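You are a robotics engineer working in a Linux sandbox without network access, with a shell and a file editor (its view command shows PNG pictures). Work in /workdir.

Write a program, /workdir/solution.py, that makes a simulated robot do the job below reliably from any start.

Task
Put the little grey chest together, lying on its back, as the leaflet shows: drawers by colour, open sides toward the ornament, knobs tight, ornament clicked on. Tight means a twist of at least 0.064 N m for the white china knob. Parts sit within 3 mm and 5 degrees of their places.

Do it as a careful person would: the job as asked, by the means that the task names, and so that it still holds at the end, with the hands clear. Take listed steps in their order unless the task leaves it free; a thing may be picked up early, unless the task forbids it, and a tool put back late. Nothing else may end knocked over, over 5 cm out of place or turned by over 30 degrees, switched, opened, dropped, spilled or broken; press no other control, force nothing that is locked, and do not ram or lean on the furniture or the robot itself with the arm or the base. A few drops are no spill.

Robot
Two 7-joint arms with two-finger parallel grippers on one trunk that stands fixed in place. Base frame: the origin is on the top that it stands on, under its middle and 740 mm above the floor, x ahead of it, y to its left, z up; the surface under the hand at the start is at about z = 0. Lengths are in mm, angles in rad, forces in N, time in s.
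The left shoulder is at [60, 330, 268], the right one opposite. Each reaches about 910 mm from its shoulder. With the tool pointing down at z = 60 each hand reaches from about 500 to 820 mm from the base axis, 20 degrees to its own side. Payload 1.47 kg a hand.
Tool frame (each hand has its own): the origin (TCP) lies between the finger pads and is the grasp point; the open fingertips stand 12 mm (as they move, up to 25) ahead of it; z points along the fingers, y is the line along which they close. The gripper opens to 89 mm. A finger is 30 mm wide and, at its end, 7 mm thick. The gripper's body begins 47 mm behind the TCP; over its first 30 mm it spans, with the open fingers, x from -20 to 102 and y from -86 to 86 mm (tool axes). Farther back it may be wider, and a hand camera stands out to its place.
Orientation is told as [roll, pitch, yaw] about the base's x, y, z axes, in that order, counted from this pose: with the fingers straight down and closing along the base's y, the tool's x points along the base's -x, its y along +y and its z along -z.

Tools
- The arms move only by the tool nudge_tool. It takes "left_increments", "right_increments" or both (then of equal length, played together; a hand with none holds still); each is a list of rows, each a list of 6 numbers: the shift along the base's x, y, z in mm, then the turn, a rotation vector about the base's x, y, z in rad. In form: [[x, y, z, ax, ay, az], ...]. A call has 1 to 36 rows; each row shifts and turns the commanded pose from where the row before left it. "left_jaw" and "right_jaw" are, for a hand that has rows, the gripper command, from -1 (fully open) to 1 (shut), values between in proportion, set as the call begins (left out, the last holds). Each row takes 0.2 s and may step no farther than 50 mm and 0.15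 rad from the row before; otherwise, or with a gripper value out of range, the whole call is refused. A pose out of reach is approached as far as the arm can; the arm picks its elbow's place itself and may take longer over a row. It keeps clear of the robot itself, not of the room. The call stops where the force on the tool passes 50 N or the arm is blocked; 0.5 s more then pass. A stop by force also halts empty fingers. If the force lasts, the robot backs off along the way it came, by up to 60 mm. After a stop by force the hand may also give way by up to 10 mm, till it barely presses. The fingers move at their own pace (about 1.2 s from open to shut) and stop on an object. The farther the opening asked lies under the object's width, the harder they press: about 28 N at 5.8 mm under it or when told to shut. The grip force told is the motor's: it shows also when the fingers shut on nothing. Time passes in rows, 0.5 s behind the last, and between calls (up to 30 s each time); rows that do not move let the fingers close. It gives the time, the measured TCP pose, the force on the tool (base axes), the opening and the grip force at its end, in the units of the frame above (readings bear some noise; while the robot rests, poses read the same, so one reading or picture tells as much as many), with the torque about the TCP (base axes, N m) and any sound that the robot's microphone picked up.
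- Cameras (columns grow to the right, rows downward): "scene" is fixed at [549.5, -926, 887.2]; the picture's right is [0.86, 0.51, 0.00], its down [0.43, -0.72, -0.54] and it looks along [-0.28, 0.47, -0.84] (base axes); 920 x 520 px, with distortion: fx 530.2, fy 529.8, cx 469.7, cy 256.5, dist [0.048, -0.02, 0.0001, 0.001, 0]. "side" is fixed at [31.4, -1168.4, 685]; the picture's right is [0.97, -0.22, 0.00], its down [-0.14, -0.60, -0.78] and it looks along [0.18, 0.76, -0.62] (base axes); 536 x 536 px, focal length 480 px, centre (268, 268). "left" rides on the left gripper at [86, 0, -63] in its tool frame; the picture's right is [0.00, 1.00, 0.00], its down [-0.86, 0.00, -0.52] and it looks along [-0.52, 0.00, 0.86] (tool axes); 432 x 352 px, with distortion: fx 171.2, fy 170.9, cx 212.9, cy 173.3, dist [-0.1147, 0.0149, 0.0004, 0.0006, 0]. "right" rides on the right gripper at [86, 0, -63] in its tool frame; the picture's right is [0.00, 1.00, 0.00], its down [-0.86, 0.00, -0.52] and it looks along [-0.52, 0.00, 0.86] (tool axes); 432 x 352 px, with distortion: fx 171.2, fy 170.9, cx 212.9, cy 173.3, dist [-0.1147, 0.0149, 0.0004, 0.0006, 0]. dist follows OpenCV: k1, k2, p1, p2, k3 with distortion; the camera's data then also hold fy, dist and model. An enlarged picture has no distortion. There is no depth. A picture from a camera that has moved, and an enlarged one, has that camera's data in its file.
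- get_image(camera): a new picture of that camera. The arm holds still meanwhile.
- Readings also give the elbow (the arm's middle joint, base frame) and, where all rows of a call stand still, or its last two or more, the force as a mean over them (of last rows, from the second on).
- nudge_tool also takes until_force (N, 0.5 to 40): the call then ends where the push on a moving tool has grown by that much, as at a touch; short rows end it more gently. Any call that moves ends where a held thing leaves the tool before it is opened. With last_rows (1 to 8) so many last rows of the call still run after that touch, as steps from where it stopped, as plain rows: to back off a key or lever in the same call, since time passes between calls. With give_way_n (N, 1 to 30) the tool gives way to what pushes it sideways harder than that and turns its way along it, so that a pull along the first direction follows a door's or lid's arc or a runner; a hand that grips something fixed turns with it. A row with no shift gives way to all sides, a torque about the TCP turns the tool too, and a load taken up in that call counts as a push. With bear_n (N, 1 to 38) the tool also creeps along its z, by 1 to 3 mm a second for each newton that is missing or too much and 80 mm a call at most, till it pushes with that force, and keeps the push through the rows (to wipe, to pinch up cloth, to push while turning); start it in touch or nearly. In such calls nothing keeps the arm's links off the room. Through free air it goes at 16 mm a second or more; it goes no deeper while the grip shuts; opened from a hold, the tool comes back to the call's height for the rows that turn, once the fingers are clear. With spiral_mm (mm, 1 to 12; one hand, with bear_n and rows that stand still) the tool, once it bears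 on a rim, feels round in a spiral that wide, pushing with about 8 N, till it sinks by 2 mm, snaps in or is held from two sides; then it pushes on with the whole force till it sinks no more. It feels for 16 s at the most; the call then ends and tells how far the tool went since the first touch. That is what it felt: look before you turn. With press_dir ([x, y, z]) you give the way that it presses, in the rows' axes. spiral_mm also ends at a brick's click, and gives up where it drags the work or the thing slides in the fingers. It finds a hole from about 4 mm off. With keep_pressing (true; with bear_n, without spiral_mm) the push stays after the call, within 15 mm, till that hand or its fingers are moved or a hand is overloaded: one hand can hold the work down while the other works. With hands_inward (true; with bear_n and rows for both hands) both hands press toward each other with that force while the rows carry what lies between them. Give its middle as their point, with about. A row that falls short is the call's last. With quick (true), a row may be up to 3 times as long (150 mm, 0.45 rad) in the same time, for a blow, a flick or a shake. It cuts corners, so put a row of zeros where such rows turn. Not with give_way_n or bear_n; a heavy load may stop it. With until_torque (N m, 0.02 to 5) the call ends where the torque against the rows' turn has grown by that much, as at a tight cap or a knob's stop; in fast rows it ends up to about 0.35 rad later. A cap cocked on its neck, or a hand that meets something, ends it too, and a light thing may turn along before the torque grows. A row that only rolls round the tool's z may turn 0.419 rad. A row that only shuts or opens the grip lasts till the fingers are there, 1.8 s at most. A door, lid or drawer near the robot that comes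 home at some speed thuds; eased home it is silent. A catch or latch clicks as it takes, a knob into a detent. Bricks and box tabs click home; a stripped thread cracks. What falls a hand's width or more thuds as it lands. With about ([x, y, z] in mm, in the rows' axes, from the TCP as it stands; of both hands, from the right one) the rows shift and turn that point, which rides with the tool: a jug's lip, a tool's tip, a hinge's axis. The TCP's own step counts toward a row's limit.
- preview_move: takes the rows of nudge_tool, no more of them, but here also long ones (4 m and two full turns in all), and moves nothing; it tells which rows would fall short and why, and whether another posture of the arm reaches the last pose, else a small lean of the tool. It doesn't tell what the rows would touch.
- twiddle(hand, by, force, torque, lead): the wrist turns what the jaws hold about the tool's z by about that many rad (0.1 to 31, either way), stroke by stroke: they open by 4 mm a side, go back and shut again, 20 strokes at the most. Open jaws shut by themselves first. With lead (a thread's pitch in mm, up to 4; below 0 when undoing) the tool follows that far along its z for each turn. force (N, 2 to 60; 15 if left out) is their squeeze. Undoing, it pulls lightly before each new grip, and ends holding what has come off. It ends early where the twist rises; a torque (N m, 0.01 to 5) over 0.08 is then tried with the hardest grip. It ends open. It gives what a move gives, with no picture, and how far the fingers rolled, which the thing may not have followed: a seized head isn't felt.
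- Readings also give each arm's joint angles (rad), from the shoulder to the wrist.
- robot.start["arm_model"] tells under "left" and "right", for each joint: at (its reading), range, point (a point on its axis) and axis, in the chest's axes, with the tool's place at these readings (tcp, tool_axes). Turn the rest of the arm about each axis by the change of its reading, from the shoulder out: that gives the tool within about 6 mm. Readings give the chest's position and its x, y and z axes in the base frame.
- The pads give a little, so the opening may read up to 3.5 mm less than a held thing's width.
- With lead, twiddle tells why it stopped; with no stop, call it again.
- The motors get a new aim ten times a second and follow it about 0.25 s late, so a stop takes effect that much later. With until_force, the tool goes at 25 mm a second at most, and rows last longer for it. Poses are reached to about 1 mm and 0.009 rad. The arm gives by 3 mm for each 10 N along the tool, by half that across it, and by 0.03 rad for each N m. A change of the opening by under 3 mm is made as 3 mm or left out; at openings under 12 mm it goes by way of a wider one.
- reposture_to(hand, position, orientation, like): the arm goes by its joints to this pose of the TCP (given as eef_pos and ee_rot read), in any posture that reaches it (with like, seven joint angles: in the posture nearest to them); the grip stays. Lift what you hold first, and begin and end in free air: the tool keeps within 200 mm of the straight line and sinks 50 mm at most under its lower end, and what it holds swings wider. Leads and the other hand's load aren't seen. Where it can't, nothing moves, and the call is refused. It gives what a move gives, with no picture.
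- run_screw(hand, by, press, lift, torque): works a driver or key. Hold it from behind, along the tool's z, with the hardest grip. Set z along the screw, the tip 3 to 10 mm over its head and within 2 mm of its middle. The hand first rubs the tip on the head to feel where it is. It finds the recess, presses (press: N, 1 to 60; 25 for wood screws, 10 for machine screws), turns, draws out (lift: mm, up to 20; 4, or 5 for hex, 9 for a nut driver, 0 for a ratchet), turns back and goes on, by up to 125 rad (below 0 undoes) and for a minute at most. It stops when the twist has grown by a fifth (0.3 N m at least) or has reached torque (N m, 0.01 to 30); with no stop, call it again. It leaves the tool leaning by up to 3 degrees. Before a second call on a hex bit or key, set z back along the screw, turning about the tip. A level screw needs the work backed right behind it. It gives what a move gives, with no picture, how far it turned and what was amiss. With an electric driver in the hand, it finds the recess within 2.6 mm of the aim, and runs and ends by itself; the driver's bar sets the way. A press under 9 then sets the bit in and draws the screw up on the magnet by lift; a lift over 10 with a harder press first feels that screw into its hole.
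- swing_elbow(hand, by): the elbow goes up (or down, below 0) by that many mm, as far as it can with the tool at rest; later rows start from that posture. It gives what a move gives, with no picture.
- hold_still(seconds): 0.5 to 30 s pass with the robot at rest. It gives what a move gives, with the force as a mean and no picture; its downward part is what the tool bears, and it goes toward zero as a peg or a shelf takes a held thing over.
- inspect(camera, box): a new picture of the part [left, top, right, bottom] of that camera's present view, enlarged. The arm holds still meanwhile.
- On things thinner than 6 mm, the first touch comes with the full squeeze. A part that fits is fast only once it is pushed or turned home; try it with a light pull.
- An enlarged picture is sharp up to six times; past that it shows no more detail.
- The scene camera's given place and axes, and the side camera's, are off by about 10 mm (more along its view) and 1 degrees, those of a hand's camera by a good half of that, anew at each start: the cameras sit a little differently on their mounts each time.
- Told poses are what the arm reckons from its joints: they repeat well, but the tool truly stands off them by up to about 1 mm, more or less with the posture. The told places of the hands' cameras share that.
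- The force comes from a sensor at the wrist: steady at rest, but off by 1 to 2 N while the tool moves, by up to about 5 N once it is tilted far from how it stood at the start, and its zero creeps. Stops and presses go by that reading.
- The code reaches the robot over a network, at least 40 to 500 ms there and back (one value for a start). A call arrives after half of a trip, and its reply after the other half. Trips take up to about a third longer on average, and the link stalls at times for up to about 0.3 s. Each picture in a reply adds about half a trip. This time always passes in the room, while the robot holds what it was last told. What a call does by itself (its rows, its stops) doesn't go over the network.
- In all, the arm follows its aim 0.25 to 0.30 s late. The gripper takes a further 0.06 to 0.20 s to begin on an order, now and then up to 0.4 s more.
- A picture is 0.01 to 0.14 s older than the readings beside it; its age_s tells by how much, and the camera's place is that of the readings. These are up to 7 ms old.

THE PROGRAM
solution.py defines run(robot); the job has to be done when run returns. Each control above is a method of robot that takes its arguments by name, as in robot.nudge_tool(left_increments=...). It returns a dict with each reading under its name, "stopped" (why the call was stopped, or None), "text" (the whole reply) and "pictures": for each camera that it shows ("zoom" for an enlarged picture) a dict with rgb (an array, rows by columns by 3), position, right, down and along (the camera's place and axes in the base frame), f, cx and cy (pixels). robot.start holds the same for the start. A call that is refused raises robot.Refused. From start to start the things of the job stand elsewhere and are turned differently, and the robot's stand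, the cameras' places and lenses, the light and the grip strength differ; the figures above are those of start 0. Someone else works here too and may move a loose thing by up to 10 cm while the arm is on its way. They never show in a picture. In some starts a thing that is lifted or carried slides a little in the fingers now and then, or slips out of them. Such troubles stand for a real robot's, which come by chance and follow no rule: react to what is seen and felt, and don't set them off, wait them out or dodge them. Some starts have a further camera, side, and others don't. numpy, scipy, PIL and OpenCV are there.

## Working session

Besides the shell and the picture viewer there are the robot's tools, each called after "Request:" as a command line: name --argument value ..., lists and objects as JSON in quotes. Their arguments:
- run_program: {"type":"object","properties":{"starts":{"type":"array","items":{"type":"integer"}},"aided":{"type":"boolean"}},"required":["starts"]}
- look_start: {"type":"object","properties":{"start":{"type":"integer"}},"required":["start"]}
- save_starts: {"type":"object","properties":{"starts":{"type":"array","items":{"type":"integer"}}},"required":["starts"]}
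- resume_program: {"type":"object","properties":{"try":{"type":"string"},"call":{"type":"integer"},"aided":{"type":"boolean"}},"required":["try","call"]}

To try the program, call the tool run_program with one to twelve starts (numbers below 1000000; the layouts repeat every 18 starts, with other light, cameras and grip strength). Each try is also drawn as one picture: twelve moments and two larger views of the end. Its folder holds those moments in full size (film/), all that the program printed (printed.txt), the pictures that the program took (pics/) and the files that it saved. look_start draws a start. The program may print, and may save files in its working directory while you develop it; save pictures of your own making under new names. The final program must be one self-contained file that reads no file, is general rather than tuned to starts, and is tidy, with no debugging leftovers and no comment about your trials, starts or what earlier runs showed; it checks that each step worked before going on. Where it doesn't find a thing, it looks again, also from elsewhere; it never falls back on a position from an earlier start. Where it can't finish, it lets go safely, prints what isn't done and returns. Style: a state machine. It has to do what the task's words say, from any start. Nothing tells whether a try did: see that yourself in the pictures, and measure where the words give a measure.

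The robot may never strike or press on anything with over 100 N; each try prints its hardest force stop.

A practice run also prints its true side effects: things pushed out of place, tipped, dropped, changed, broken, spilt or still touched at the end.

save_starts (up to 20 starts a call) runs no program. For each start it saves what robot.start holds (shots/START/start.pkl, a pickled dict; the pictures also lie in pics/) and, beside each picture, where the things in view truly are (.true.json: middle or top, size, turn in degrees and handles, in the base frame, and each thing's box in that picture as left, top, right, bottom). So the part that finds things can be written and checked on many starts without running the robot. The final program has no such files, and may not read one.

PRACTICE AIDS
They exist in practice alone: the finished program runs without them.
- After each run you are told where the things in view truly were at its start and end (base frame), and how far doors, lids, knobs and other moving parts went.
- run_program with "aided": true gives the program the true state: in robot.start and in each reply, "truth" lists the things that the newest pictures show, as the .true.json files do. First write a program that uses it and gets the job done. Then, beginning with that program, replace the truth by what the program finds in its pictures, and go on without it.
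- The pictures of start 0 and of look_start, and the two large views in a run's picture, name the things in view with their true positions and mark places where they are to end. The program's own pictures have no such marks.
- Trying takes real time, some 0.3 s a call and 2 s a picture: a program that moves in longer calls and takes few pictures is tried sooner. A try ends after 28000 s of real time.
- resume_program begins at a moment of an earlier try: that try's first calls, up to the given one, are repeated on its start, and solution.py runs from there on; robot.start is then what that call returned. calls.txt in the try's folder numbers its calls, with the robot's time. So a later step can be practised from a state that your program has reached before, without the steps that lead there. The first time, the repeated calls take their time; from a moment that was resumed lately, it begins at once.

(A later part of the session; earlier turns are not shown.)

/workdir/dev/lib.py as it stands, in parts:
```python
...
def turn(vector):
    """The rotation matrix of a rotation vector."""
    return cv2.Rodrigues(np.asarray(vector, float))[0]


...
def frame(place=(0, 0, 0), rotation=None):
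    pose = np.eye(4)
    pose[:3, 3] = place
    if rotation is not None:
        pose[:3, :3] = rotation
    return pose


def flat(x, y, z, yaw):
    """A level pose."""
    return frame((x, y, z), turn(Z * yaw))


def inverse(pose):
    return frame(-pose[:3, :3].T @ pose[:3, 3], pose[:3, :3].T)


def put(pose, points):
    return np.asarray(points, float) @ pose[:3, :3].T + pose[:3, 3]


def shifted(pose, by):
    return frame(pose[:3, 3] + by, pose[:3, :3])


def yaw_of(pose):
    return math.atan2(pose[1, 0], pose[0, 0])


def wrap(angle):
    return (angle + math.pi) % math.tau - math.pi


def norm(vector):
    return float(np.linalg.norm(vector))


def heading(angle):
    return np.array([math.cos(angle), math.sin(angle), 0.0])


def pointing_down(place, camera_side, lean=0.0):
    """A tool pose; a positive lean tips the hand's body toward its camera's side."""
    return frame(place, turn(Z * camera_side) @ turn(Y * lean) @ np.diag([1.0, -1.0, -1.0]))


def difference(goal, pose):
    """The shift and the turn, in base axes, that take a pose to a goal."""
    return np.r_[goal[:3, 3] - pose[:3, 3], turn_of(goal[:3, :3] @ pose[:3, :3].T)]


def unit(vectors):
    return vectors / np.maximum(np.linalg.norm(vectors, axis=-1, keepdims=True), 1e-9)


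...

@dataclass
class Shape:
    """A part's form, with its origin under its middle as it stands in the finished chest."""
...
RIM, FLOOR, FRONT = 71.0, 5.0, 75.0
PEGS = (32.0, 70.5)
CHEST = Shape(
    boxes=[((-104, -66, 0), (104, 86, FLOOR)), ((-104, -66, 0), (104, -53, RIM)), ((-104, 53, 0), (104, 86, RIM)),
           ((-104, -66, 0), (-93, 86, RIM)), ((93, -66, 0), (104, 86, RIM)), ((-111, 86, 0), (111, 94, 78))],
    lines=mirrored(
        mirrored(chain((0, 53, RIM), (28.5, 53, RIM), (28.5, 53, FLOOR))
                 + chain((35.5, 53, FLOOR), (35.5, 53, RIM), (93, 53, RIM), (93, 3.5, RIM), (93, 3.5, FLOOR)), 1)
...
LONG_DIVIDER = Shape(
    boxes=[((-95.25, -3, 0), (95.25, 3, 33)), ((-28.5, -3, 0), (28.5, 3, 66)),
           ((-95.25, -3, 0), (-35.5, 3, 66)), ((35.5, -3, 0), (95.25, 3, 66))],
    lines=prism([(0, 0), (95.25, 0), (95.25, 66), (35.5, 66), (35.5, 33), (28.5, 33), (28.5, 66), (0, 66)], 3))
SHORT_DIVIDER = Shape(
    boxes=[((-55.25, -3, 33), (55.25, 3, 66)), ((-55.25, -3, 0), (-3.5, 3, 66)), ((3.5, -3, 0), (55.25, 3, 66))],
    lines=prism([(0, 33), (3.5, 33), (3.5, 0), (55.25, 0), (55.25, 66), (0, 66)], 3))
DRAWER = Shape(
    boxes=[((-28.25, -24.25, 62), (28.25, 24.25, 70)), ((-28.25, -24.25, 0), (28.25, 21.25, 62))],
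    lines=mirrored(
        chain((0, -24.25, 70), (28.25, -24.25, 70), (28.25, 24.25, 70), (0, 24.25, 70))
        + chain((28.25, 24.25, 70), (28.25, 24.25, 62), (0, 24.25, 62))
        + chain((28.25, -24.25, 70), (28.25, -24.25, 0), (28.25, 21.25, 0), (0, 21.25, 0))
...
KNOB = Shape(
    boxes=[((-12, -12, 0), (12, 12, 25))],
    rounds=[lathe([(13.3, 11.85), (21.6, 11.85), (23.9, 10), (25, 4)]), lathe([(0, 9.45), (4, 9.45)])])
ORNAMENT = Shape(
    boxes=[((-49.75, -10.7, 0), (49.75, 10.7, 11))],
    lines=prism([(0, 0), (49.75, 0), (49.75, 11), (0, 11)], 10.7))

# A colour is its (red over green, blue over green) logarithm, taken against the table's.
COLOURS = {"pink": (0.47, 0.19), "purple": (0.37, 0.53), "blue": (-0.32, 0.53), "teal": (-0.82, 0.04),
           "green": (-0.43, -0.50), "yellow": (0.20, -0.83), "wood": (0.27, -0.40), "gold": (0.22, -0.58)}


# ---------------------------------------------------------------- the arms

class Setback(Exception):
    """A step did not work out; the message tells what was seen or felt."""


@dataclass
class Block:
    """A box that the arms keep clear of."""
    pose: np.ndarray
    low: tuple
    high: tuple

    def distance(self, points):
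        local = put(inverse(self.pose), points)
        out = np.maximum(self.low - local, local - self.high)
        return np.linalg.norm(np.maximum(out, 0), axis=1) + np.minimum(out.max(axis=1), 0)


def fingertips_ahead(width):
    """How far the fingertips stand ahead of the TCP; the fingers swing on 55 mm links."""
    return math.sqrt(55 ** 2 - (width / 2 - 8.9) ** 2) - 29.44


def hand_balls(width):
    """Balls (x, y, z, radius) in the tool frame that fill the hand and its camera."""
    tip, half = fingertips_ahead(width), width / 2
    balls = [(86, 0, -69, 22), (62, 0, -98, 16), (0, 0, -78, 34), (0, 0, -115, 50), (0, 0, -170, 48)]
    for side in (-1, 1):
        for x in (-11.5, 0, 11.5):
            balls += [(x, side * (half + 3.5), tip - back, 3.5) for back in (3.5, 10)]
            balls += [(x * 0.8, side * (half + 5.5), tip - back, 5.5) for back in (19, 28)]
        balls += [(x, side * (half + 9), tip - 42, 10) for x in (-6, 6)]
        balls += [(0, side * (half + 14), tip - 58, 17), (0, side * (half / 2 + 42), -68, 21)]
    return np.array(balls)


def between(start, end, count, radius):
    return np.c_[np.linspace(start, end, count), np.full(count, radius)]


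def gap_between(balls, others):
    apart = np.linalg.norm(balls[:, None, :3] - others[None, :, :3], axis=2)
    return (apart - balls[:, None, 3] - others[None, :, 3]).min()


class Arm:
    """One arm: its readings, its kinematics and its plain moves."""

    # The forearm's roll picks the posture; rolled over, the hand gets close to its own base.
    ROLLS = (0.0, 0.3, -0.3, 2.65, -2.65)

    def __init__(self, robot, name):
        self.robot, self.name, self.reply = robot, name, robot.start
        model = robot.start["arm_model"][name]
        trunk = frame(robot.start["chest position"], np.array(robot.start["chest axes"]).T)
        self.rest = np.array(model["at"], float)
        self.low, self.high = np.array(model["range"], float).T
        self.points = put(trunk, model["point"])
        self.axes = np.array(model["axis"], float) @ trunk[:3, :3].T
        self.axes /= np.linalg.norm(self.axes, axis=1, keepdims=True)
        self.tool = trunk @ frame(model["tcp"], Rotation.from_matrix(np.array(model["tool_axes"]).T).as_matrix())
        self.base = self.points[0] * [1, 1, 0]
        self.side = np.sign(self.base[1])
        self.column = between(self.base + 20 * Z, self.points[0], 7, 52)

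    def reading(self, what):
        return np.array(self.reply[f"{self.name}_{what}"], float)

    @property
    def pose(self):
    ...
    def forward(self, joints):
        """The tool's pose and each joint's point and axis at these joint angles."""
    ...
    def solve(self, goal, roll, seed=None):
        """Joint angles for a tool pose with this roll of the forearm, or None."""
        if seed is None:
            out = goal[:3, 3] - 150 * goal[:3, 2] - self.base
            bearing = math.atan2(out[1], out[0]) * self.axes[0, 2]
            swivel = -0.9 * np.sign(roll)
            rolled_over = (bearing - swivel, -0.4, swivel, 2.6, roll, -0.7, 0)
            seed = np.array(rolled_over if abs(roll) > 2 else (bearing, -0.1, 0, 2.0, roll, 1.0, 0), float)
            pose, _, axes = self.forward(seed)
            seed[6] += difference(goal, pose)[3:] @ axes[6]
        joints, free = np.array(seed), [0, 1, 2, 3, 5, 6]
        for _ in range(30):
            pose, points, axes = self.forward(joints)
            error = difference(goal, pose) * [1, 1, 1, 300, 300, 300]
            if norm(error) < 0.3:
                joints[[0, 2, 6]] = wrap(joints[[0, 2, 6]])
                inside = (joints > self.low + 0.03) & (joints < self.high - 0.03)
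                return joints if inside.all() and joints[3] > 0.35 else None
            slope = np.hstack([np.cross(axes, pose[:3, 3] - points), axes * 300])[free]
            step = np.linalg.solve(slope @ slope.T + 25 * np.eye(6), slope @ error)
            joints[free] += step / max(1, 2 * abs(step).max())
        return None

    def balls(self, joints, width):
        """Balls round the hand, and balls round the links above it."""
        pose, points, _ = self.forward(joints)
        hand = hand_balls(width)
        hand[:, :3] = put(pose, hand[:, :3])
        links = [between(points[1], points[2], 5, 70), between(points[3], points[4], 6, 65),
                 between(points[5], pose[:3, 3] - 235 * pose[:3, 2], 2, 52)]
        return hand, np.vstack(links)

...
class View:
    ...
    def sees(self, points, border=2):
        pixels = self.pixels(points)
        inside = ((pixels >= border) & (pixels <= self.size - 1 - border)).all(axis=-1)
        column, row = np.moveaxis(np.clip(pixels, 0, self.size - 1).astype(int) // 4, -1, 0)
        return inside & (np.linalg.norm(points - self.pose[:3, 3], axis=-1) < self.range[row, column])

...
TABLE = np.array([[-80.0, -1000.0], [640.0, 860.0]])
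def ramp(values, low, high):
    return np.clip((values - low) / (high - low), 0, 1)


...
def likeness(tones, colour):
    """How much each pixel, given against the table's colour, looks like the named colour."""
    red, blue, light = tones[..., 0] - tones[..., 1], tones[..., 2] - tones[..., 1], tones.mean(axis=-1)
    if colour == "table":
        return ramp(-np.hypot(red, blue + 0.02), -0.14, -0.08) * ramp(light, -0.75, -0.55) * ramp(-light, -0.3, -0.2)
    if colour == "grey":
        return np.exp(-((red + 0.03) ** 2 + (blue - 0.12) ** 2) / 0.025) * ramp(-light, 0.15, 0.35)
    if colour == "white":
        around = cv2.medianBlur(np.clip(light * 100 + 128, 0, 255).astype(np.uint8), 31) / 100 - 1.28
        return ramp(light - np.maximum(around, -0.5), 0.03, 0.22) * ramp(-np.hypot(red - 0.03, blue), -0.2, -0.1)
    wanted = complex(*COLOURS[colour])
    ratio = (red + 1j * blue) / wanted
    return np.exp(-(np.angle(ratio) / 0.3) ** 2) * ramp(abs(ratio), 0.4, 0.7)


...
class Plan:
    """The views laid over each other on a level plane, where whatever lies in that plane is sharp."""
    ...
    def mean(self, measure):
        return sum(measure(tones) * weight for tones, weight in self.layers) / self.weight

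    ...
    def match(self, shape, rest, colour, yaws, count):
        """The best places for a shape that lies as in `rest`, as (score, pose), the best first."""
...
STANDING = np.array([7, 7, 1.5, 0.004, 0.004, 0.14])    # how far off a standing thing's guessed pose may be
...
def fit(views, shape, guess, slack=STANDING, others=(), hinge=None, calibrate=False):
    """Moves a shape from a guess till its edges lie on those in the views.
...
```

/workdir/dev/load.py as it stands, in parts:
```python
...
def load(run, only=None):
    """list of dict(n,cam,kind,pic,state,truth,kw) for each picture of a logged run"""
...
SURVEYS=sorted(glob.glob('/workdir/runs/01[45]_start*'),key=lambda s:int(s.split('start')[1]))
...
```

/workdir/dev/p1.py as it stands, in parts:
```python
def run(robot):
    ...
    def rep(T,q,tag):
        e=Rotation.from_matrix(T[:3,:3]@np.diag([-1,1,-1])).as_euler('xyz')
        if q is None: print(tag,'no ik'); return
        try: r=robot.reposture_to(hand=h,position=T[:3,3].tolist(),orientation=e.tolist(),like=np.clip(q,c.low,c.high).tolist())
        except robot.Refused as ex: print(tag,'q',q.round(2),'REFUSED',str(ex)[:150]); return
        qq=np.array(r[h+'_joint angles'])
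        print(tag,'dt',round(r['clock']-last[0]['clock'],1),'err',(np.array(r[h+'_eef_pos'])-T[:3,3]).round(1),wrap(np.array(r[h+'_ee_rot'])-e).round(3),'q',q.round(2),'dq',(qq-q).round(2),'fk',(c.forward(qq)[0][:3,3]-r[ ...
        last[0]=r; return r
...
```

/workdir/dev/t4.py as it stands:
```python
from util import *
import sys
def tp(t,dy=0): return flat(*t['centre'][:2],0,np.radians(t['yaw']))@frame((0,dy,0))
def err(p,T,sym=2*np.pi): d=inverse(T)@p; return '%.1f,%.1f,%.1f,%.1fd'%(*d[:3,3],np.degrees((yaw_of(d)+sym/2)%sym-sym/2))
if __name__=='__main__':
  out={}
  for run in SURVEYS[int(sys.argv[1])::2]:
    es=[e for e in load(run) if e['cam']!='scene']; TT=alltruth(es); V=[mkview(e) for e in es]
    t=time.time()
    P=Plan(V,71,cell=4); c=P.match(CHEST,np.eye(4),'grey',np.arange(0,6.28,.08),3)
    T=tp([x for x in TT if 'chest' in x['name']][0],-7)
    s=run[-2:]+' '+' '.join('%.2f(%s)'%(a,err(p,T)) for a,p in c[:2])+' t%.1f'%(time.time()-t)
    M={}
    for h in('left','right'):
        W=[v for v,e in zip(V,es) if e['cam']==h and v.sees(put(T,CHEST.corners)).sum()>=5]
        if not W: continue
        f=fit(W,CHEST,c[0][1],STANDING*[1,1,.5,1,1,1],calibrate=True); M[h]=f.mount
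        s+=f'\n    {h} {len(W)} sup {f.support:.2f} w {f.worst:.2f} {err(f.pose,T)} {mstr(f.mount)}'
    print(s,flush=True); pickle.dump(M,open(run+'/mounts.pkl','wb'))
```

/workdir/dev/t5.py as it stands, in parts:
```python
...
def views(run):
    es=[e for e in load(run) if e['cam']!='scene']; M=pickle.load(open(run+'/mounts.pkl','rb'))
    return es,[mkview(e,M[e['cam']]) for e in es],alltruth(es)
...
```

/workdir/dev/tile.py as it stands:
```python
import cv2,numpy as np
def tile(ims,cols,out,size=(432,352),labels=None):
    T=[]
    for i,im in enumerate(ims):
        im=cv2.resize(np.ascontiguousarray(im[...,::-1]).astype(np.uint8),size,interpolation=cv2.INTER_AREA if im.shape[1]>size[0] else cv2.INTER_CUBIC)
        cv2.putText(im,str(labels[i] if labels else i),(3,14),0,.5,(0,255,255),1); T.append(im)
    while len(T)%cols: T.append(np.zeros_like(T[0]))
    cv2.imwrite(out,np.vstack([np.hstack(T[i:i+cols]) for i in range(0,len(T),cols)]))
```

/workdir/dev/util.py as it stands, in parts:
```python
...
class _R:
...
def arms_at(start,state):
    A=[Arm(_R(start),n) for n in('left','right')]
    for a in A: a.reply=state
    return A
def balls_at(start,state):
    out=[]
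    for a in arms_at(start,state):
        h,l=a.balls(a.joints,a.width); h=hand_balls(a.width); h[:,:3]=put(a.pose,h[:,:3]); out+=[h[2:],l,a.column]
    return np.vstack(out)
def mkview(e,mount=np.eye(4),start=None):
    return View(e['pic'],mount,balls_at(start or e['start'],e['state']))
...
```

View /workdir/v/a.png

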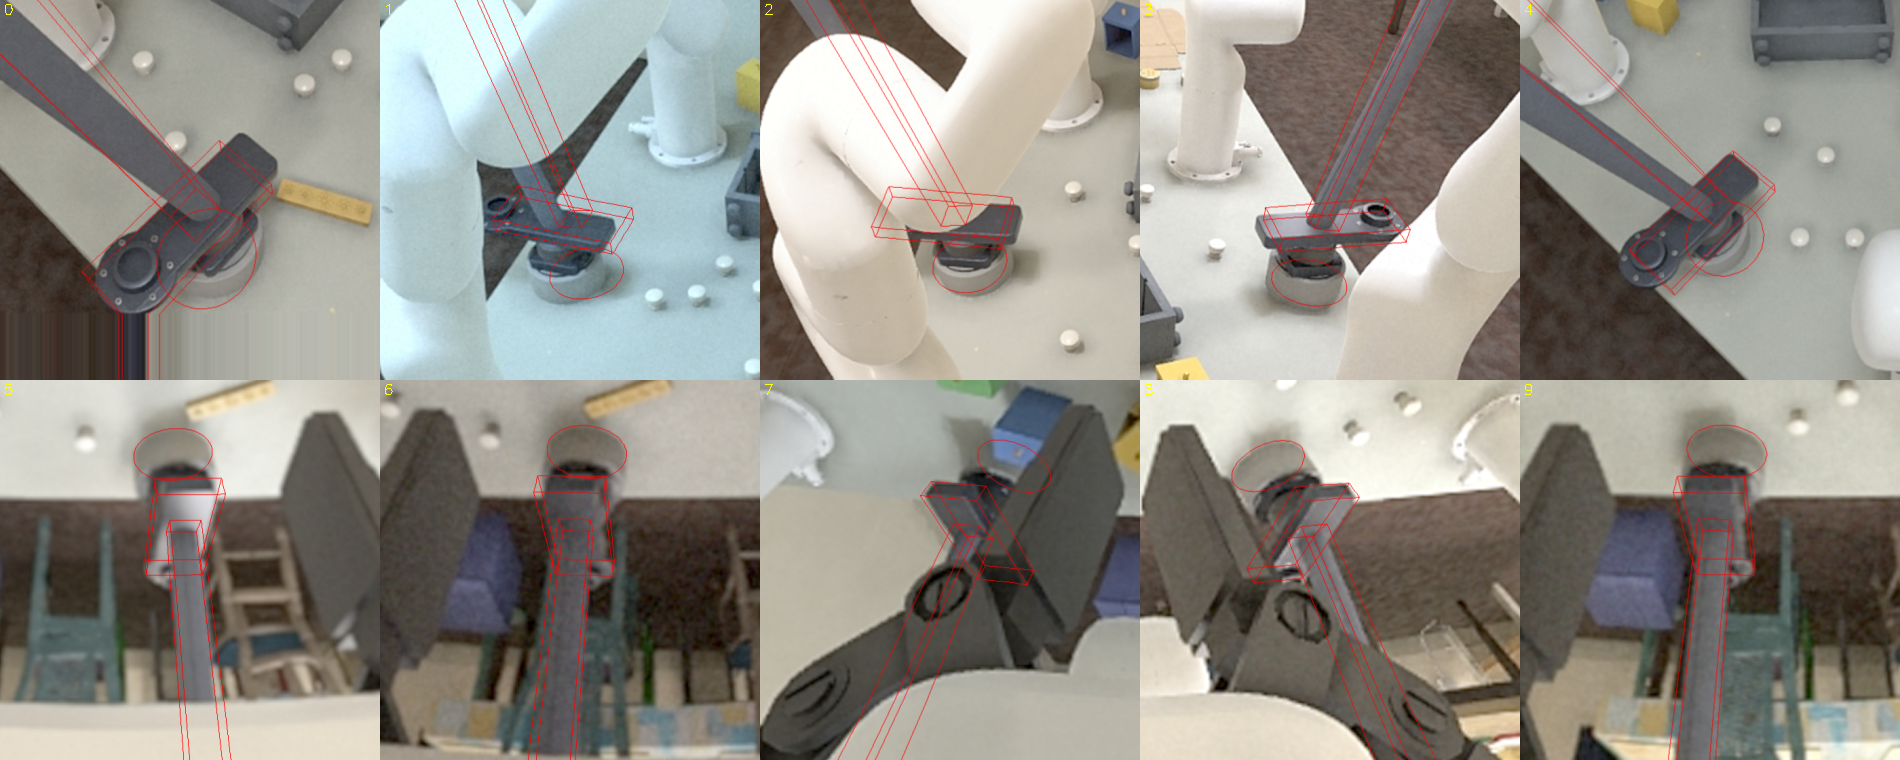

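```bash
cd /workdir
python - <<'E'
p='src/15_shapes.py'; s=open(p).read()
s=s[:s.index('# A colour is its')]
s+='''# A colour is its (red over green, blue over green) logarithm, taken against the table's.
COLOURS = {"pink": (0.47, 0.19), "purple": (0.37, 0.53), "blue": (-0.32, 0.53), "teal": (-0.82, 0.04),
           "green": (-0.43, -0.50), "yellow": (0.20, -0.83), "wood": (0.27, -0.40), "gold": (0.22, -0.58)}


def joined(pieces):
    """One shape made of (shape, pose) pieces that stand square to each other."""
    return Shape(boxes=[np.sort(put(pose, box), axis=0) for shape, pose in pieces for box in shape.boxes],
                 lines=[put(pose, line) for shape, pose in pieces for line in shape.lines])


@dataclass(eq=False)
class Kind:
    """How parts of one kind stand, are held and go into the chest."""
    shape: Shape
    width: float        # between the pads
    opening: float      # of the fingers, to take it
    tips: float         # the height of the fingertips on it
    sides: tuple        # the directions in which the hand's camera may stand from it
    twins: tuple        # the turns about its z that leave it the same
    stands: float       # the height of its foot before it is taken
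    entry: float        # the height of its foot where it first meets its seat
    hover: float        # the gap above that from which the seat is sighted
    floor: float        # how low the fingertips may go over the chest
    sights: tuple       # (x, radius) of the places round its foot that are looked at enlarged


ENDS, FACES, ALL_ROUND = (0, math.pi), (math.pi / 2, -math.pi / 2), tuple(np.arange(12) * math.tau / 12)
LONG_DIVIDERS = Kind(LONG_DIVIDER, 6, 24, 50, ENDS, ENDS, 8, RIM, 6, RIM + 1.5, ((75, 45), (-75, 45)))
SHORT_DIVIDERS = Kind(SHORT_DIVIDER, 6, 24, 50, ENDS, ENDS, 8, RIM, 6, RIM + 1.5, ((45, 40), (-45, 40)))
DRAWERS = Kind(DRAWER, 56.5, 72, 56, FACES, (0,), 0, RIM, 8, FRONT + 1.5, ((0, 65),))
KNOBS = Kind(KNOB, 24, 40, 11, ALL_ROUND, ALL_ROUND, 0, FRONT + 9, 17, FRONT + 2, ((0, 42),))
ORNAMENTS = Kind(ORNAMENT, 21.5, 38, 4, ENDS, ENDS, 0, 78, 8, 79, ((0, 62),))


@dataclass(eq=False)
class Part:
    name: str
    kind: Kind
    colour: str
    seat: np.ndarray            # its place in the chest's frame, whose y points to the ornament
    pose: np.ndarray = None     # where it was last seen
    seated: bool = False
    done: bool = False
    setbacks: int = 0


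def leaflet():
    """The parts, in the order of the leaflet's steps."""
    cells = {"green": (64, 28), "yellow": (0, 28), "pink": (-64, 28),
             "purple": (64, -28), "blue": (0, -28), "teal": (-64, -28)}
    return ([Part("long divider", LONG_DIVIDERS, "wood", flat(0, 0, FLOOR, 0))]
            + [Part(f"{side} short divider", SHORT_DIVIDERS, "wood", flat(x, 0, FLOOR, math.pi / 2))
               for side, x in (("right", 32), ("left", -32))]
            + [Part(f"{colour} drawer", DRAWERS, colour, flat(*at, FLOOR, 0)) for colour, at in cells.items()]
            + [Part(f"{colour} drawer's knob", KNOBS, "white", flat(*at, FRONT, 0)) for colour, at in cells.items()]
            + [Part("ornament", ORNAMENTS, "gold", flat(0, PEGS[1], RIM, 0))])
'''
open(p,'w').write(s)

p='src/20_arm.py'; s=open(p).read()
a=s.index('@dataclass\nclass Block'); b=s.index('def fingertips_ahead')
s=s[:a]+s[b:]
a=s.index('def gap_between'); b=s.index('class Arm')
s=s[:a]+s[b:]
s=s.replace('''    balls = [(86, 0, -69, 22), (62, 0, -98, 16), (0, 0, -78, 34), (0, 0, -115, 50), (0, 0, -170, 48)]
''','''    balls = [(86, 0, -69, 22), (62, 0, -98, 16), (0, 0, -78, 34), (0, 0, -115, 50), (0, 0, -170, 48)]
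''')
s=s.replace('''def between(start''','''def carried(pose, balls):
    return np.c_[put(pose, balls[:, :3]), balls[:, 3]]


def between(start''')
s=s.replace('''    ROLLS = (0.0, 0.3, -0.3, 2.65, -2.65)
''','''    ROLLS = (0.0, 0.3, -0.3, 2.65, -2.65, 0.9, -0.9, 1.6, -1.6)
''')
s=s.replace('''        self.column = between(self.base + 20 * Z, self.points[0], 7, 52)
''','''        self.column = between(self.base + 20 * Z, self.points[0], 7, 52)
        self.mount = np.eye(4)      # how its camera truly sits against the told pose
        self.load = None            # the part in its fingers
        self.held = None            # that part's pose in the tool frame
        self.way_in = None          # the Reach by which it came down to the bench
''')
a=s.index('    def balls(self'); 
s=s[:a]+'''    def links(self, joints):
        """Balls round the upper arm, the forearm and the wrist."""
        pose, points, _ = self.forward(joints)
        return np.vstack([between(points[1], points[2], 5, 70), between(points[3], points[4], 6, 65),
                          between(points[5], pose[:3, 3] - 235 * pose[:3, 2], 2, 52)])

    def body(self):
        """Balls round all of the arm as it stands, but for its camera."""
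        return np.vstack([self.column, self.links(self.joints), carried(self.pose, hand_balls(self.width)[2:])])

    def call(self, control, **arguments):
        """Calls one of the robot's controls and makes sure that the fingers still have their load."""
        self.reply = getattr(self.robot, control)(**arguments)
        if self.load and self.width < self.gripped - 2.5:
            part, self.load = self.load, None
            part.pose = self.pose @ self.held
            raise Lost(f"the {part.name} left the fingers")
        return self.reply

    def rows(self, rows, opening=None, **options):
        """Plays rows of increments; an opening in mm, if given, is set as they begin."""
        options[f"{self.name}_increments"] = np.asarray(rows, float).tolist()
        if opening is not None:
            options[f"{self.name}_jaw"] = float(np.clip(1 - opening / 44.4, -1, 1))
        return self.call("nudge_tool", **options)

    def step(self, change, pace=25.0, **options):
        """Shifts and turns the tool in even rows of at most `pace` mm; tells whether it went all the way."""
        count = math.ceil(max(norm(change[:3]) / pace, norm(change[3:]) / 0.12, 1))
        for first in range(0, count, 36):
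            if self.rows([change / count] * min(count - first, 36), **options)["stopped"]:
                return False
        return True

    def move(self, goal, pace=25.0, **options):
        return self.step(difference(goal, self.pose), pace, **options)

    def go(self, goal, pace=25.0, **options):
        """A straight move that has to get there."""
        if not self.move(goal, pace, **options) or norm(difference(goal, self.pose) * [1, 1, 1, 99, 99, 99]) > 6:
            raise Blocked(f"the {self.name} hand fell short: {self.reply['stopped'] or 'out of reach'}")

    def settle(self, goal, within, lever=30.0):
        """Works the tool onto a pose against the joints' friction, as seen from points `lever` mm round it."""
        for _ in range(8):
            error = difference(goal, self.pose)
            if math.hypot(*error[:2], error[2] / 2) + lever * norm(error[3:] * [0.5, 0.5, 1]) < within:
                return
            self.rows([0.8 * error, np.zeros(6)])

    def set_opening(self, opening):
        self.rows([np.zeros(6)], opening)

    def reposture(self, joints, goal=None):
        goal = self.forward(joints)[0] if goal is None else goal
        angles = Rotation.from_matrix(goal[:3, :3] * [-1, 1, -1]).as_euler("xyz")
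        self.call("reposture_to", hand=self.name, position=goal[:3, 3].tolist(), orientation=angles.tolist(),
                  like=joints.tolist())
        if norm(goal[:3, 3] - self.pose[:3, 3]) > 10:
            raise Blocked(f"the {self.name} arm stopped on its way: {self.reply['stopped']}")
'''
s=s.replace('''def fingertips_ahead''','''class Blocked(Setback):
    """An arm did not get where it was sent."""


class Lost(Setback):
    """A part is not where it was thought to be."""


def fingertips_ahead''')
s=s.replace('''        self.way_in = None ''','''        self.gripped = 0.0          # the opening on that part
        self.way_in = None ''')
s=s.replace('''                joints[[0, 2, 6]] = wrap(joints[[0, 2, 6]])
''','''                joints[[0, 2, 6]] = wrap(joints[[0, 2, 6]]) if fresh else joints[[0, 2, 6]]
''').replace('''        if seed is None:
            out = goal''','''        fresh = seed is None
        if fresh:
            out = goal''')
open(p,'w').write(s)
E
cat > src/25_room.py <<'E'


# ---------------------------------------------------------------- room to move

TRAVEL = 240.0      # the TCP's height for crossing the bench
STAND_OFF = 85.0    # from this far back along the tool a thing is looked at and approached

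# Boxes as (pose, low, high): the walls, and the foot, plate and pole of the robot's mast.
FIXTURES = [(np.eye(4), (650, -2000, 0), (900, 2000, 2000)), (np.eye(4), (-2000, 900, 0), (2000, 1200, 2000)),
            (np.eye(4), (-46, -46, 0), (46, 46, 85)), (np.eye(4), (-120, -31, 83), (66, 31, 106)),
            (frame((0, 0, 100), turn(Y * -0.2)), (-18, -18, 0), (18, 18, 900))]


def leaflet_gap(balls):
    """How far balls are from the strip along the wall where leaflets lean back on their stands."""
    return (np.maximum((470 - balls[:, 0]) * 0.87 + balls[:, 2] * 0.5, balls[:, 2] - 280) - balls[:, 3]).min()


def ball_gap(balls, others):
    apart = np.linalg.norm(balls[:, None, :3] - others[None, :, :3], axis=2)
    return (apart - balls[:, None, 3] - others[None, :, 3]).min()


@dataclass
class Reach:
    """An arm's way down to a pose: high above the bench, then just short of the pose, then at it."""
    arm: Arm
    joints: np.ndarray      # the posture at `high`
    high: np.ndarray
    near: np.ndarray
    goal: np.ndarray
    merit: float


class Room:
    """What one arm has to keep clear of: the fixtures, these (shape, pose) things and the other arm."""

    def __init__(self, arm, other, other_joints, things):
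        self.arm, self.bases = arm, (arm.base, other.base)
        self.other = np.vstack([other.column, other.links(other_joints),
                                carried(other.forward(other_joints)[0], hand_balls(89))])
        boxes = FIXTURES + [(pose, *box) for shape, pose in things for box in shape.boxes]
        self.frames = np.array([inverse(pose) for pose, _, _ in boxes])
        self.low, self.high = (np.array([box[k] for box in boxes], float)[:, None] for k in (1, 2))

    def gap(self, balls):
        local = balls[:, :3] @ self.frames[:, :3, :3].transpose(0, 2, 1) + self.frames[:, None, :3, 3]
        out = np.maximum(self.low - local, local - self.high)
        away = np.linalg.norm(np.maximum(out, 0), axis=2) + np.minimum(out.max(axis=2), 0)
        return min((away - balls[:, 3]).min(), ball_gap(balls, self.other))

    def hand_gap(self, hand):
        return min(self.gap(hand), ball_gap(hand, self.arm.column))

    def links_gap(self, joints, hand):
        links = self.arm.links(joints)
        return min(self.gap(links), (links[:, 2] - links[:, 3]).min(), ball_gap(hand, links[:5]) + 15)

    def overhead(self, pose):
        """The pose brought up to the height for crossing, and out from the arms' bases and the mast."""
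        place = pose[:3, 3] * [1, 1, 0]
        for base, least in ((self.bases[0], 210), (self.bases[1], 210), (np.zeros(3), 130)):
            place = base + unit(place - base) * max(norm(place - base), least)
        return frame(place + Z * max(pose[2, 3], TRAVEL), pose[:3, :3])

    def reach(self, goal, opening, beyond=(), least=2.0, rolls=Arm.ROLLS):
        """The way down to a pose and on through the poses `beyond` it, or None if there is none."""
        near = goal @ frame((0, 0, -STAND_OFF))
        high = self.overhead(near)
        poses = [high, frame((high + near)[:3, 3] / 2, goal[:3, :3]), near,
                 goal @ frame((0, 0, -55)), goal @ frame((0, 0, -25)), goal, *beyond]
        hands = [carried(pose, hand_balls(opening)) for pose in poses]
        if max(norm(pose[:3, 3] - 220 * pose[:3, 2] - self.arm.points[1]) for pose in poses) > 800:
            return None
        gap = self.hand_gap(np.vstack(hands))
        if gap < least or min((hand[:, 2] - hand[:, 3]).min() for hand in hands) < 0.5:
            return None
        for roll in rolls:
            postures = []
            for pose, hand in zip(poses, hands):
                joints = self.arm.solve(pose, roll, postures[-1] if postures else None)
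                if joints is None or self.links_gap(joints, hand) < 5:
                    break
                postures.append(joints)
            else:
                stretch = max(0.0, 1.1 - min(joints[3] for joints in postures))
                merit = min(gap, 22) + 0.4 * min(leaflet_gap(np.vstack(hands)), 15) - 5 * abs(roll) - 25 * stretch
                return Reach(self.arm, postures[0], high, near, goal, merit)
        return None

    def leg_gaps(self, start, end, balls):
        """Along a move by the joints: the least gap to anything solid, and to the leaflets' strip."""
        gaps = []
        for joints in np.linspace(start, end, 2 + int(abs(end - start).max() / 0.12)):
            hand = carried(self.arm.forward(joints)[0], balls)
            lowest = (hand[:, 2] - hand[:, 3]).min()
            gaps.append((min(self.hand_gap(hand), self.links_gap(joints, hand), lowest - 90), leaflet_gap(hand)))
        return np.array(gaps)

    def drawn_in(self, joints):
        """A posture like this one with the hand higher and at an easy distance from its base."""
        pose = self.arm.forward(joints)[0]
        out = (pose[:3, 3] - self.arm.base) * [1, 1, 0]
        place = self.arm.base + unit(out) * np.clip(norm(out), 250, 330) + Z * 340
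        return self.arm.solve(frame(place, pose[:3, :3]), joints[4], joints)

    def ways(self, end, balls):
        """Lists of postures that take the arm, with these balls round its hand, safely to a posture."""
        start = self.arm.joints
        first, last = self.drawn_in(start), self.drawn_in(end)
        for way in ([end], [first, end], [last, end], [first, last, end]):
            if all(joints is not None for joints in way):
                gaps = np.vstack([self.leg_gaps(a, b, balls) for a, b in zip([start] + way, way)])
                if (gaps.min(axis=0) > np.minimum(gaps[[0, -1]].min(axis=0) - 8, 12)).all():
                    yield way
E
cat > src/40_bench.py <<'E'


# ---------------------------------------------------------------- what is known of the bench

FIRM = STANDING * [0.15, 0.15, 0.5, 0.4, 0.4, 0.06]     # for a thing whose pose is nearly known


def region_round(pose, reach):
    return np.clip(pose[:2, 3] + [[-reach], [reach]], *TABLE)


def nearest_views(views, shape, pose, count=3):
    middle = put(pose, [shape.middle])
    showing = [view for view in views if view.sees(middle, 12)[0]]
    return sorted(showing, key=lambda view: norm(view.pose[:3, 3] - middle[0]))[:count]


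class Bench:
    """Where the chest and its parts were last seen."""

    def __init__(self):
        self.chest = None
        self.parts = leaflet()
        self.free_spots = []

    def assembly(self, without=None):
        return joined([(CHEST, np.eye(4))] + [(part.kind.shape, part.seat) for part in self.parts
                                              if part.seated and part is not without])

    def loose(self, without=None):
        return [(part.kind.shape, part.pose) for part in self.parts
                if not part.seated and part.pose is not None and part is not without]

    def things(self, without=None):
        return ([] if self.chest is None else [(self.assembly(without), self.chest)]) + self.loose(without)

    def find_chest(self, views, region=TABLE):
        """Looks for the chest in these views and tells whether it is there."""
        shape = self.assembly()
        found = Plan(views, RIM, region, 4).match(CHEST, np.eye(4), "grey", np.arange(0, math.tau, 0.08), 3)
        fits = [fit(nearest_views(views, shape, pose, 1), shape, pose, STANDING * [1.5, 1.5, 3, 1, 1, 0.5])
                for score, pose in found if score > 0.75 * found[0][0]]
        best = max(fits, key=lambda one: one.support, default=None)
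        print("   chest", [(round(s, 2)) for s, _ in found], [round(f.support, 2) for f in fits])  #DEV
        if best and best.support > 0.5:
            self.chest = flat(*best.pose[:2, 3], 0, yaw_of(best.pose))
        return bool(best and best.support > 0.5)

    def taken(self, place, part):
        """Whether a place lies within the outline of some other thing."""
        for shape, pose in self.things(part):
            local = put(inverse(pose), place)[:2]
            if (local > shape.low[:2] - 8).all() and (local < shape.high[:2] + 8).all():
                return True
        return False

    def best_fit(self, part, views, guess, slack=STANDING):
        """Fits a part near a guess; a drawer is tried every way round, to tell its open side."""
        turns = np.arange(4) * math.pi / 2 if part.kind is DRAWERS else [0]
        fits = [fit(views, part.kind.shape, guess @ flat(0, 0, 0, yaw), slack, self.things(part)) for yaw in turns]
        return max(fits, key=lambda one: one.evidence)

    def find(self, part, views, region=TABLE, plans=None):
        """Looks for a loose part in these views and tells whether it is there."""
        kind, plans = part.kind, {} if plans is None else plans
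        top = kind.stands + kind.shape.high[2] - 3 * (kind is KNOBS)
        if top not in plans:
            plans[top] = Plan(views, top, region)
        yaws = [0] if kind is KNOBS else np.arange(0, math.pi, 4 / kind.shape.high[0])
        found = plans[top].match(kind.shape, frame(Z * kind.stands), part.colour, yaws, 14)
        found = [(score * ramp(-norm(pose[:3, 3] - self.chest[:3, 3]), -1500, -450), pose) for score, pose in found]
        for score, pose in sorted(found, key=lambda one: -one[0]):
            if score > 0.4 and not self.taken(pose[:3, 3], part):
                best = self.best_fit(part, nearest_views(views, kind.shape, pose), pose)
                if best.support > 0.45 and not self.taken(best.pose[:3, 3], part):
                    part.pose = flat(*best.pose[:2, 3], kind.stands, yaw_of(best.pose))
                    return True
        return False

    def map_free_spots(self, views):
        """Notes the places on the bench that are bare for a good way round."""
        plan = Plan(views, 0, np.array([[100.0, -700.0], [480.0, 700.0]]), 5)
        bare = ndimage.distance_transform_edt(plan.mean(lambda tones: likeness(tones, "table")) > 0.45) * plan.cell
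        spots = plan.places[::6, ::6][bare[::6, ::6] > 35]
        self.free_spots = sorted(spots, key=lambda spot: norm(spot - [300, 0, 0]))
E
cat > src/50_plan.py <<'E'


# ---------------------------------------------------------------- choosing an arm and a grip

def grip_on(kind, side, lean=0.0, back=0.0):
    """The tool's pose in a part's frame; it leans about a point 6 mm behind the fingertips."""
    return pointing_down(Z * (kind.tips + 6), side, lean) @ frame(Z * (6 - back - fingertips_ahead(kind.width)))


def at_entry(part, seat, twin=0.0):
    """A part's pose as it first meets a seat."""
    return seat @ flat(0, 0, part.kind.entry - part.seat[2, 3], twin)


@dataclass
class Errand:
    """How a part is to be taken, and where it is then put: into its seat or aside on the bench."""
    grip: np.ndarray
    pick: Reach
    place: Reach
    twin: float = 0.0
    aside: np.ndarray = None


class Planner:
    """Finds errands that the arms have room for."""

    def __init__(self, arms, bench):
        self.arms, self.bench = arms, bench
        self.parked = {arm: arm.solve(pointing_down(arm.base + 300 * heading(1.7 * arm.side) + 330 * Z,
                                                    1.7 * arm.side), 0.0) for arm in arms}
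        self.failed = []    # reaches that the arm could not follow

    def other(self, arm):
        return self.arms[arm is self.arms[0]]

    def room(self, arm, things):
        return Room(arm, self.other(arm), self.parked[self.other(arm)], things)

    def reach(self, room, goal, opening, beyond=()):
        """Like Room.reach, but not in a way that has failed before."""
        tried = [reach.joints[4] for reach in self.failed if reach.arm is room.arm
                 and norm(difference(reach.goal, goal) * [1, 1, 1, 60, 60, 60]) < 15]
        rolls = [roll for roll in Arm.ROLLS[:5 if goal[2, 2] < -0.99 else None] if roll not in tried]
        reach = room.reach(goal, opening, beyond, rolls=rolls) if len(tried) < 2 else None
        if reach:
            reach.merit -= 15 * len(tried)
        return reach

    def seat_reach(self, arm, part, grip, twin):
        """The way to put a part, held in this grip, into its seat; a knob needs room to be turned."""
        goal = at_entry(part, self.bench.chest @ part.seat, twin) @ grip
        beyond = [shifted(goal, Z * max(part.seat[2, 3] - part.kind.entry, -55))]
        if part.kind is KNOBS:
            beyond += [beyond[0] @ flat(0, 0, 0, roll) for roll in (0.6, 1.2, 1.8, 2.5)]
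        return self.reach(self.room(arm, self.bench.loose(part)), goal, part.kind.width + 12, beyond)

    def straight(self, part, pose):
        """The best errand that takes a part from this pose right into its seat, or None."""
        kind, errands = part.kind, []
        for arm in self.arms if pose[2, 2] > 0.99 else ():
            room, places = self.room(arm, self.bench.things(part)), {}
            for side in kind.sides:
                grip = grip_on(kind, side)
                pick = self.reach(room, pose @ grip, kind.opening)
                for twin in kind.twins if pick else ():
                    key = round(math.degrees(side + twin)) % 360
                    if key not in places:
                        places[key] = self.seat_reach(arm, part, grip, twin)
                    if places[key]:
                        errands.append(Errand(grip, pick, places[key], twin))
        return max(errands, default=None, key=lambda errand: errand.pick.merit + errand.place.merit
                   - 2 * abs(errand.pick.joints - errand.place.joints).max())

    def aside_reach(self, arm, part, grip):
        """A free spot where a part in this grip can be stood and taken again, and the way to it."""
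        room = self.room(arm, self.bench.things(part))
        for spot in [spot for spot in self.bench.free_spots if room.gap(np.array([[*spot[:2], 30, 0]])) > 65][:12]:
            poses = [flat(*spot, yaw) for yaw in np.arange(8) * math.tau / 8]
            ways = [(pose, self.reach(room, pose @ grip, part.kind.opening)) for pose in poses]
            for pose, reach in sorted((way for way in ways if way[1]), key=lambda way: -way[1].merit)[:2]:
                if self.straight(part, pose):
                    return pose, reach
        return None, None

    def by_way_of_bench(self, part):
        """The best errand that only brings a part out to where it can be taken straight, or None."""
        kind, picks = part.kind, []
        for arm in self.arms:
            room = self.room(arm, self.bench.things(part))
            for side, lean in itertools.product(kind.sides, (0, 0.3, -0.3, 0.55, -0.55, 0.8, -0.8)):
                for back in (0, 3, 5):
                    grip = grip_on(kind, side, lean, back)
                    pick = self.reach(room, part.pose @ grip, kind.opening)
                    if pick:
                        picks.append((pick.merit - 12 * abs(lean) - back, grip, pick))
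                        break
        for _, grip, pick in sorted(picks, key=lambda one: -one[0])[:6]:
            pose, place = self.aside_reach(pick.arm, part, grip)
            if place:
                return Errand(grip, pick, place, aside=pose)
        return None

    def errand(self, part):
        errand = self.straight(part, part.pose) or self.by_way_of_bench(part)
        if not errand:
            raise Setback(f"no hand has room to take the {part.name} to its seat")
        return errand
E
cat > dev/build.py <<'E'
import sys,glob
parts=sorted(glob.glob('/workdir/src/*.py'))
mode=sys.argv[1] if len(sys.argv)>1 else 'dev'
txt=''.join(open(p).read() for p in parts)
open('/workdir/dev/lib.py','w').write(txt)
for extra in sys.argv[2:]: txt+='\n'+open(extra).read()
if mode=='dev': txt+=open('/workdir/dev/wrap.py').read()
elif mode!='lib': txt=''.join(l for l in txt.splitlines(True) if not l.rstrip().endswith('#DEV'))
compile(txt,'solution.py','exec')
if mode!='lib': open('/workdir/solution.py','w').write(txt)
print(len(txt.splitlines()),'lines')
E
python - <<'E'
p='/workdir/dev/util.py'; s=open(p).read()
a=s.index('def balls_at'); b=s.index('def mkview')
s=s[:a]+'''def balls_at(start,state): return np.vstack([a.body() for a in arms_at(start,state)])
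'''+s[b:]
open(p,'w').write(s)
p='/workdir/src/32_find.py'; s=open(p).read()
s=s.replace("ramp(-np.hypot(red - 0.03, blue), -0.2, -0.1)","ramp(-np.hypot(red - 0.02, blue - 0.02), -0.16, -0.08)")
open(p,'w').write(s)
E
python dev/build.py lib; cd dev; cat > t9.py <<'E'
from t5 import *
from util import _R
for run in SURVEYS[int(sys.argv[1])::2]:
    es,V,TT=views(run); t=time.time()
    B=Bench(); B.find_chest(V); plans={}
    s=run[-2:]+' '
    for p in B.parts:
        if not B.find(p,V,plans=plans): s+=f'MISSING {p.name} '
        elif p.kind is not ORNAMENTS:
            d=near(TT,{'white':'knob','wood':'divider'}.get(p.colour,p.colour),p.pose)[1]
            if d>4: s+=f'OFF {p.name} {d:.0f} '
    B.map_free_spots(V); s+=f'spots {len(B.free_spots)} t{time.time()-t:.0f}'
    pickle.dump((B.chest,[p.pose for p in B.parts],B.free_spots,es[0]['start']),open(run+'/bench.pkl','wb'))
    print(s,flush=True)
E
export OMP_NUM_THREADS=1 OPENBLAS_NUM_THREADS=1; (python t9.py 0 > /tmp/a0 & python t9.py 1 > /tmp/a1; wait); cat /tmp/a0 /tmp/a1
```

```text
1031 lines
   chest [np.float64(0.63), np.float64(0.53), np.float64(0.39)] [np.float64(0.91), np.float64(0.72)]
18 spots 178 t30
   chest [np.float64(0.67), np.float64(0.56), np.float64(0.41)] [np.float64(0.78), np.float64(0.68)]
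20 OFF yellow drawer's knob 5 spots 243 t27
   chest [np.float64(0.66), np.float64(0.55), np.float64(0.3)] [np.float64(0.9), np.float64(0.73)]
22 spots 144 t25
   chest [np.float64(0.64), np.float64(0.56), np.float64(0.41)] [np.float64(0.87), np.float64(0.69)]
24 spots 146 t29
   chest [np.float64(0.65), np.float64(0.55), np.float64(0.38)] [np.float64(0.81), np.float64(0.54)]
26 spots 149 t29
   chest [np.float64(0.64), np.float64(0.53), np.float64(0.4)] [np.float64(0.83), np.float64(0.5)]
28 spots 265 t27
   chest [np.float64(0.64), np.float64(0.53), np.float64(0.38)] [np.float64(0.89), np.float64(0.6)]
30 OFF long divider 8 OFF right short divider 9 OFF left short divider 8 OFF yellow drawer's knob 4 OFF pink drawer's knob 5 OFF purple drawer's knob 5 OFF blue drawer's knob 7 OFF teal drawer's knob 8 spots 260 t30
   chest [np.float64(0.63), np.float64(0.53), np.float64(0.26)] [np.float64(0.9), np.float64(0.67)]
32 spots 251 t29
   chest [np.float64(0.66), np.float64(0.57), np.float64(0.32)] [np.float64(0.88), np.float64(0.63)]
34 spots 149 t26
   chest [np.float64(0.66), np.float64(0.53), np.float64(0.32)] [np.float64(0.84), np.float64(0.68)]
19 spots 254 t30
   chest [np.float64(0.65), np.float64(0.55), np.float64(0.31)] [np.float64(0.87), np.float64(0.67)]
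21 spots 239 t27
   chest [np.float64(0.68), np.float64(0.57), np.float64(0.31)] [np.float64(0.81), np.float64(0.61)]
23 OFF long divider 6 spots 258 t26
   chest [np.float64(0.64), np.float64(0.54), np.float64(0.26)] [np.float64(0.88), np.float64(0.67)]
25 OFF purple drawer's knob 5 OFF teal drawer's knob 5 spots 277 t28
   chest [np.float64(0.63), np.float64(0.52), np.float64(0.28)] [np.float64(0.88), np.float64(0.61)]
27 spots 226 t28
   chest [np.float64(0.67), np.float64(0.58), np.float64(0.3)] [np.float64(0.87), np.float64(0.67)]
29 spots 239 t27
   chest [np.float64(0.66), np.float64(0.52), np.float64(0.31)] [np.float64(0.86), np.float64(0.67)]
31 spots 161 t30
   chest [np.float64(0.68), np.float64(0.56), np.float64(0.36)] [np.float64(0.89), np.float64(0.67)]
33 spots 242 t29
   chest [np.float64(0.63), np.float64(0.56), np.float64(0.28)] [np.float64(0.91), np.float64(0.69)]
35 spots 272 t26
```

```bash
cd /workdir/dev; cat > t10.py <<'E'
from t5 import *
from util import _R
for run in SURVEYS[int(sys.argv[1])::2]:
    B=Bench(); B.chest,poses,B.free_spots,start=pickle.load(open(run+'/bench.pkl','rb'))
    for p,q in zip(B.parts,poses): p.pose=q
    arms=[Arm(_R(start),n) for n in('left','right')]; PL=Planner(arms,B); t=time.time()
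    s=f'{run[-2:]} ({B.chest[0,3]:.0f},{B.chest[1,3]:.0f}) '
    def ways(arm,a,b,part,held):
        arm.reply=dict(start); arm.reply[arm.name+'_joint angles']=a
        balls=hand_balls(part.kind.opening)
        if held is not None: balls=np.vstack([balls,np.c_[put(held,part.kind.shape.corners),np.zeros(8)]])
        w=next(PL.room(arm,B.things(part)).ways(b,balls),None)
        return 'X' if w is None else '' if len(w)==1 else 'v'
    at={a:PL.parked[a] for a in arms}
    for p in B.parts:
        for _ in range(2):
            try: e=PL.errand(p)
            except Setback as x: s+=f'[NONE {p.name} {p.pose[:2,3].round()}] '; break
            a=e.pick.arm; w=ways(a,at[a],e.pick.joints,p,None)+ways(a,e.pick.joints,e.place.joints,p,inverse(e.grip)); at={x:PL.parked[x] for x in arms}; at[a]=e.place.joints
            f=lambda r: f'{r.merit:.0f}'+('*' if abs(r.joints[4])>2 else '' if r.joints[4]==0 else "'")
            s+=a.name[0]+f(e.pick)+'/'+f(e.place)+w
            if e.aside is None: s+=' '; break
            s+=f'[{p.pose[0,3]:.0f},{p.pose[1,3]:.0f} l{np.arccos(min(1,-e.grip[2,2])):.2f}]>'; p.pose=e.aside
        p.seated=True
    print(s,f't{time.time()-t:.0f}',flush=True)
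E
export OMP_NUM_THREADS=1 OPENBLAS_NUM_THREADS=1; (python t10.py 0 > /tmp/a0 & python t10.py 1 > /tmp/a1; wait); cat /tmp/a0 /tmp/a1
```

```text
18 (371,-373) r20/28 r20/28 r28/28 r21/28 r9*/28 r28/28 r28/28 r15*/28 r-6/28 r28/28 r28/28 r15*/28 r28/28 r28/28 r28/28 r28/28  t4
20 (289,209) r20/28 r20/28 r28/28 l28/28 l15*/28 l24/15*v l28/28 l28/28 l3/28 l28/28 l28/28 l28/28 l28/28 l28/28 l28/28 l28/28  t6
22 (322,-251) r20/28 r20/28 r28/28 r28/28 r15*/28 l10/28v[429,-93 l0.30]>r28/28 r8/28 r25/28 l28/28 r28/28 r15*/28 r28/28 r28/28 r15*/28 r28/28 r28/28  t5
24 (320,-399) r20/28 r20/28 r28/28 r28/28 r15*/28 r28/28 r28/28 r15*/28 r17/28 r28/28 r28/28 r28/28 r28/28 r28/28 r15*/28 r28/28  t4
26 (323,-245) r20/28 r20/28 r28/28 r28/28 r15*/28 r27/28 r28/28 r28/28 r28/28 r28/28[152,-386 l0.55]>r28/28 r28/28 r15*/28 r28/28 r28/28 r28/28 r28/28  t6
28 (310,32) r20/28 r20/28 r28/28 l28/28 l15*/28 l26/28 r28/28v l28/28 l-3/28 r28/25[89,-46 l0.30]>l28/28 l28/28 r28/28 l26'/28v r28/28 r28/28 r28/28  t6
30 (349,101) l20/28 r20/28 r28/28 l28/28 l-5*/28 l28/28 l28/28 l15*/28 l28/28 r28/28 l26/28 r24/28[81,-40 l0.80]>l28/28 l28/28 r28/28 l28/28 r15*/28  t7
32 (328,219) r20/28 l20/28 l28/28 l28/28 l15*/28 l26/28 l21/28 l28/28[125,417 l0.55]>r28/28 l21/28 l28/28 l28/28 l22/28 l28/28 l28/28 l28/28 r15*/28X  t5
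34 (358,-274) r20/28 r20/28 r28/28 l13/28 r28/28 r28/28 r25/28 r28/28 r28/28 r9*/28 r14*/28 r28/28 r15*/28 r28/28 r9*/28 r28/28  t4
19 (289,203) r19/28 r20/28 r28/28 l28/28 l15*/28 l24/28 l28/28 l28/28 l28/28 l28/28 l28/28 l28/28 l20/28 l6*/28 l28/28 r16/28  t5
21 (270,201) r20/28 r20/28 l28/28 l28/28 l14*/28 l28/28 l28/28 l15*/28 l28/15*X l28/28 l25/28 l28/28 r28/28 l28/28 l15*/28 r13*/28  t6
23 (289,28) r20/28 l20/28v r28/28 l28/28 r26'/28XX l23/28 l28/28 l15*/28 l28/28 r15*/28 l28/28 r28/28 r28/28 r28/28 r15*/28 r28/28  t6
25 (355,123) r20/28 l20/28v l28/28 l25/28 l15*/28 l28/28 l28/28 l15*/28X l27/28 l28/28 r15*/28 l28/28 l28/28 l28/28 r28/28 r28/28  t5
27 (310,-23) r20/28 r20/28 r28/28 l28/28 l12/28 l28/28 l28/28 l28/28 l28/28 r28/28 r15*/28 l28/28 r15*/28 l27/28v r28/28 r15*/28v  t5
29 (320,86) r20/28 r20/28 r28/28 l28/28 l15*/28 l27/28 l21/28 r23'/28v l24/28 r28/28 r15*/28 r28/28 r28/28 r15*/28 l13'/28v r15*/28v  t5
31 (263,-243) r20/28 r20/28 r28/28 r28/28 r28/28 l28/28 r14/15* r28/15* r28/28 r28/28 r28/28 r28/28 r28/28[149,-386 l0.55]>l28/21'v r28/28[62,-426 l0.55]>r28/28 r28/28 r28/28  t8
33 (307,-65) r21/28 r20/28 r28/28 r28/28 l28/28 r28/28v r28/28 l15*/28X l1/28 r14*/28 l19'/28v l28/28 r15*/28 l28/28 r15*/28 r28/28  t6
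35 (389,50) r20/28 r20/28 r28/28 l28/28 l28/28 l23/28 l28/28 l11*/28 l17/28 l28/28 r28/28 r15*/28 r28/28 l28/28 r15*/28 r24/2*[68,-234 l0.80]>l28/28  t6
```

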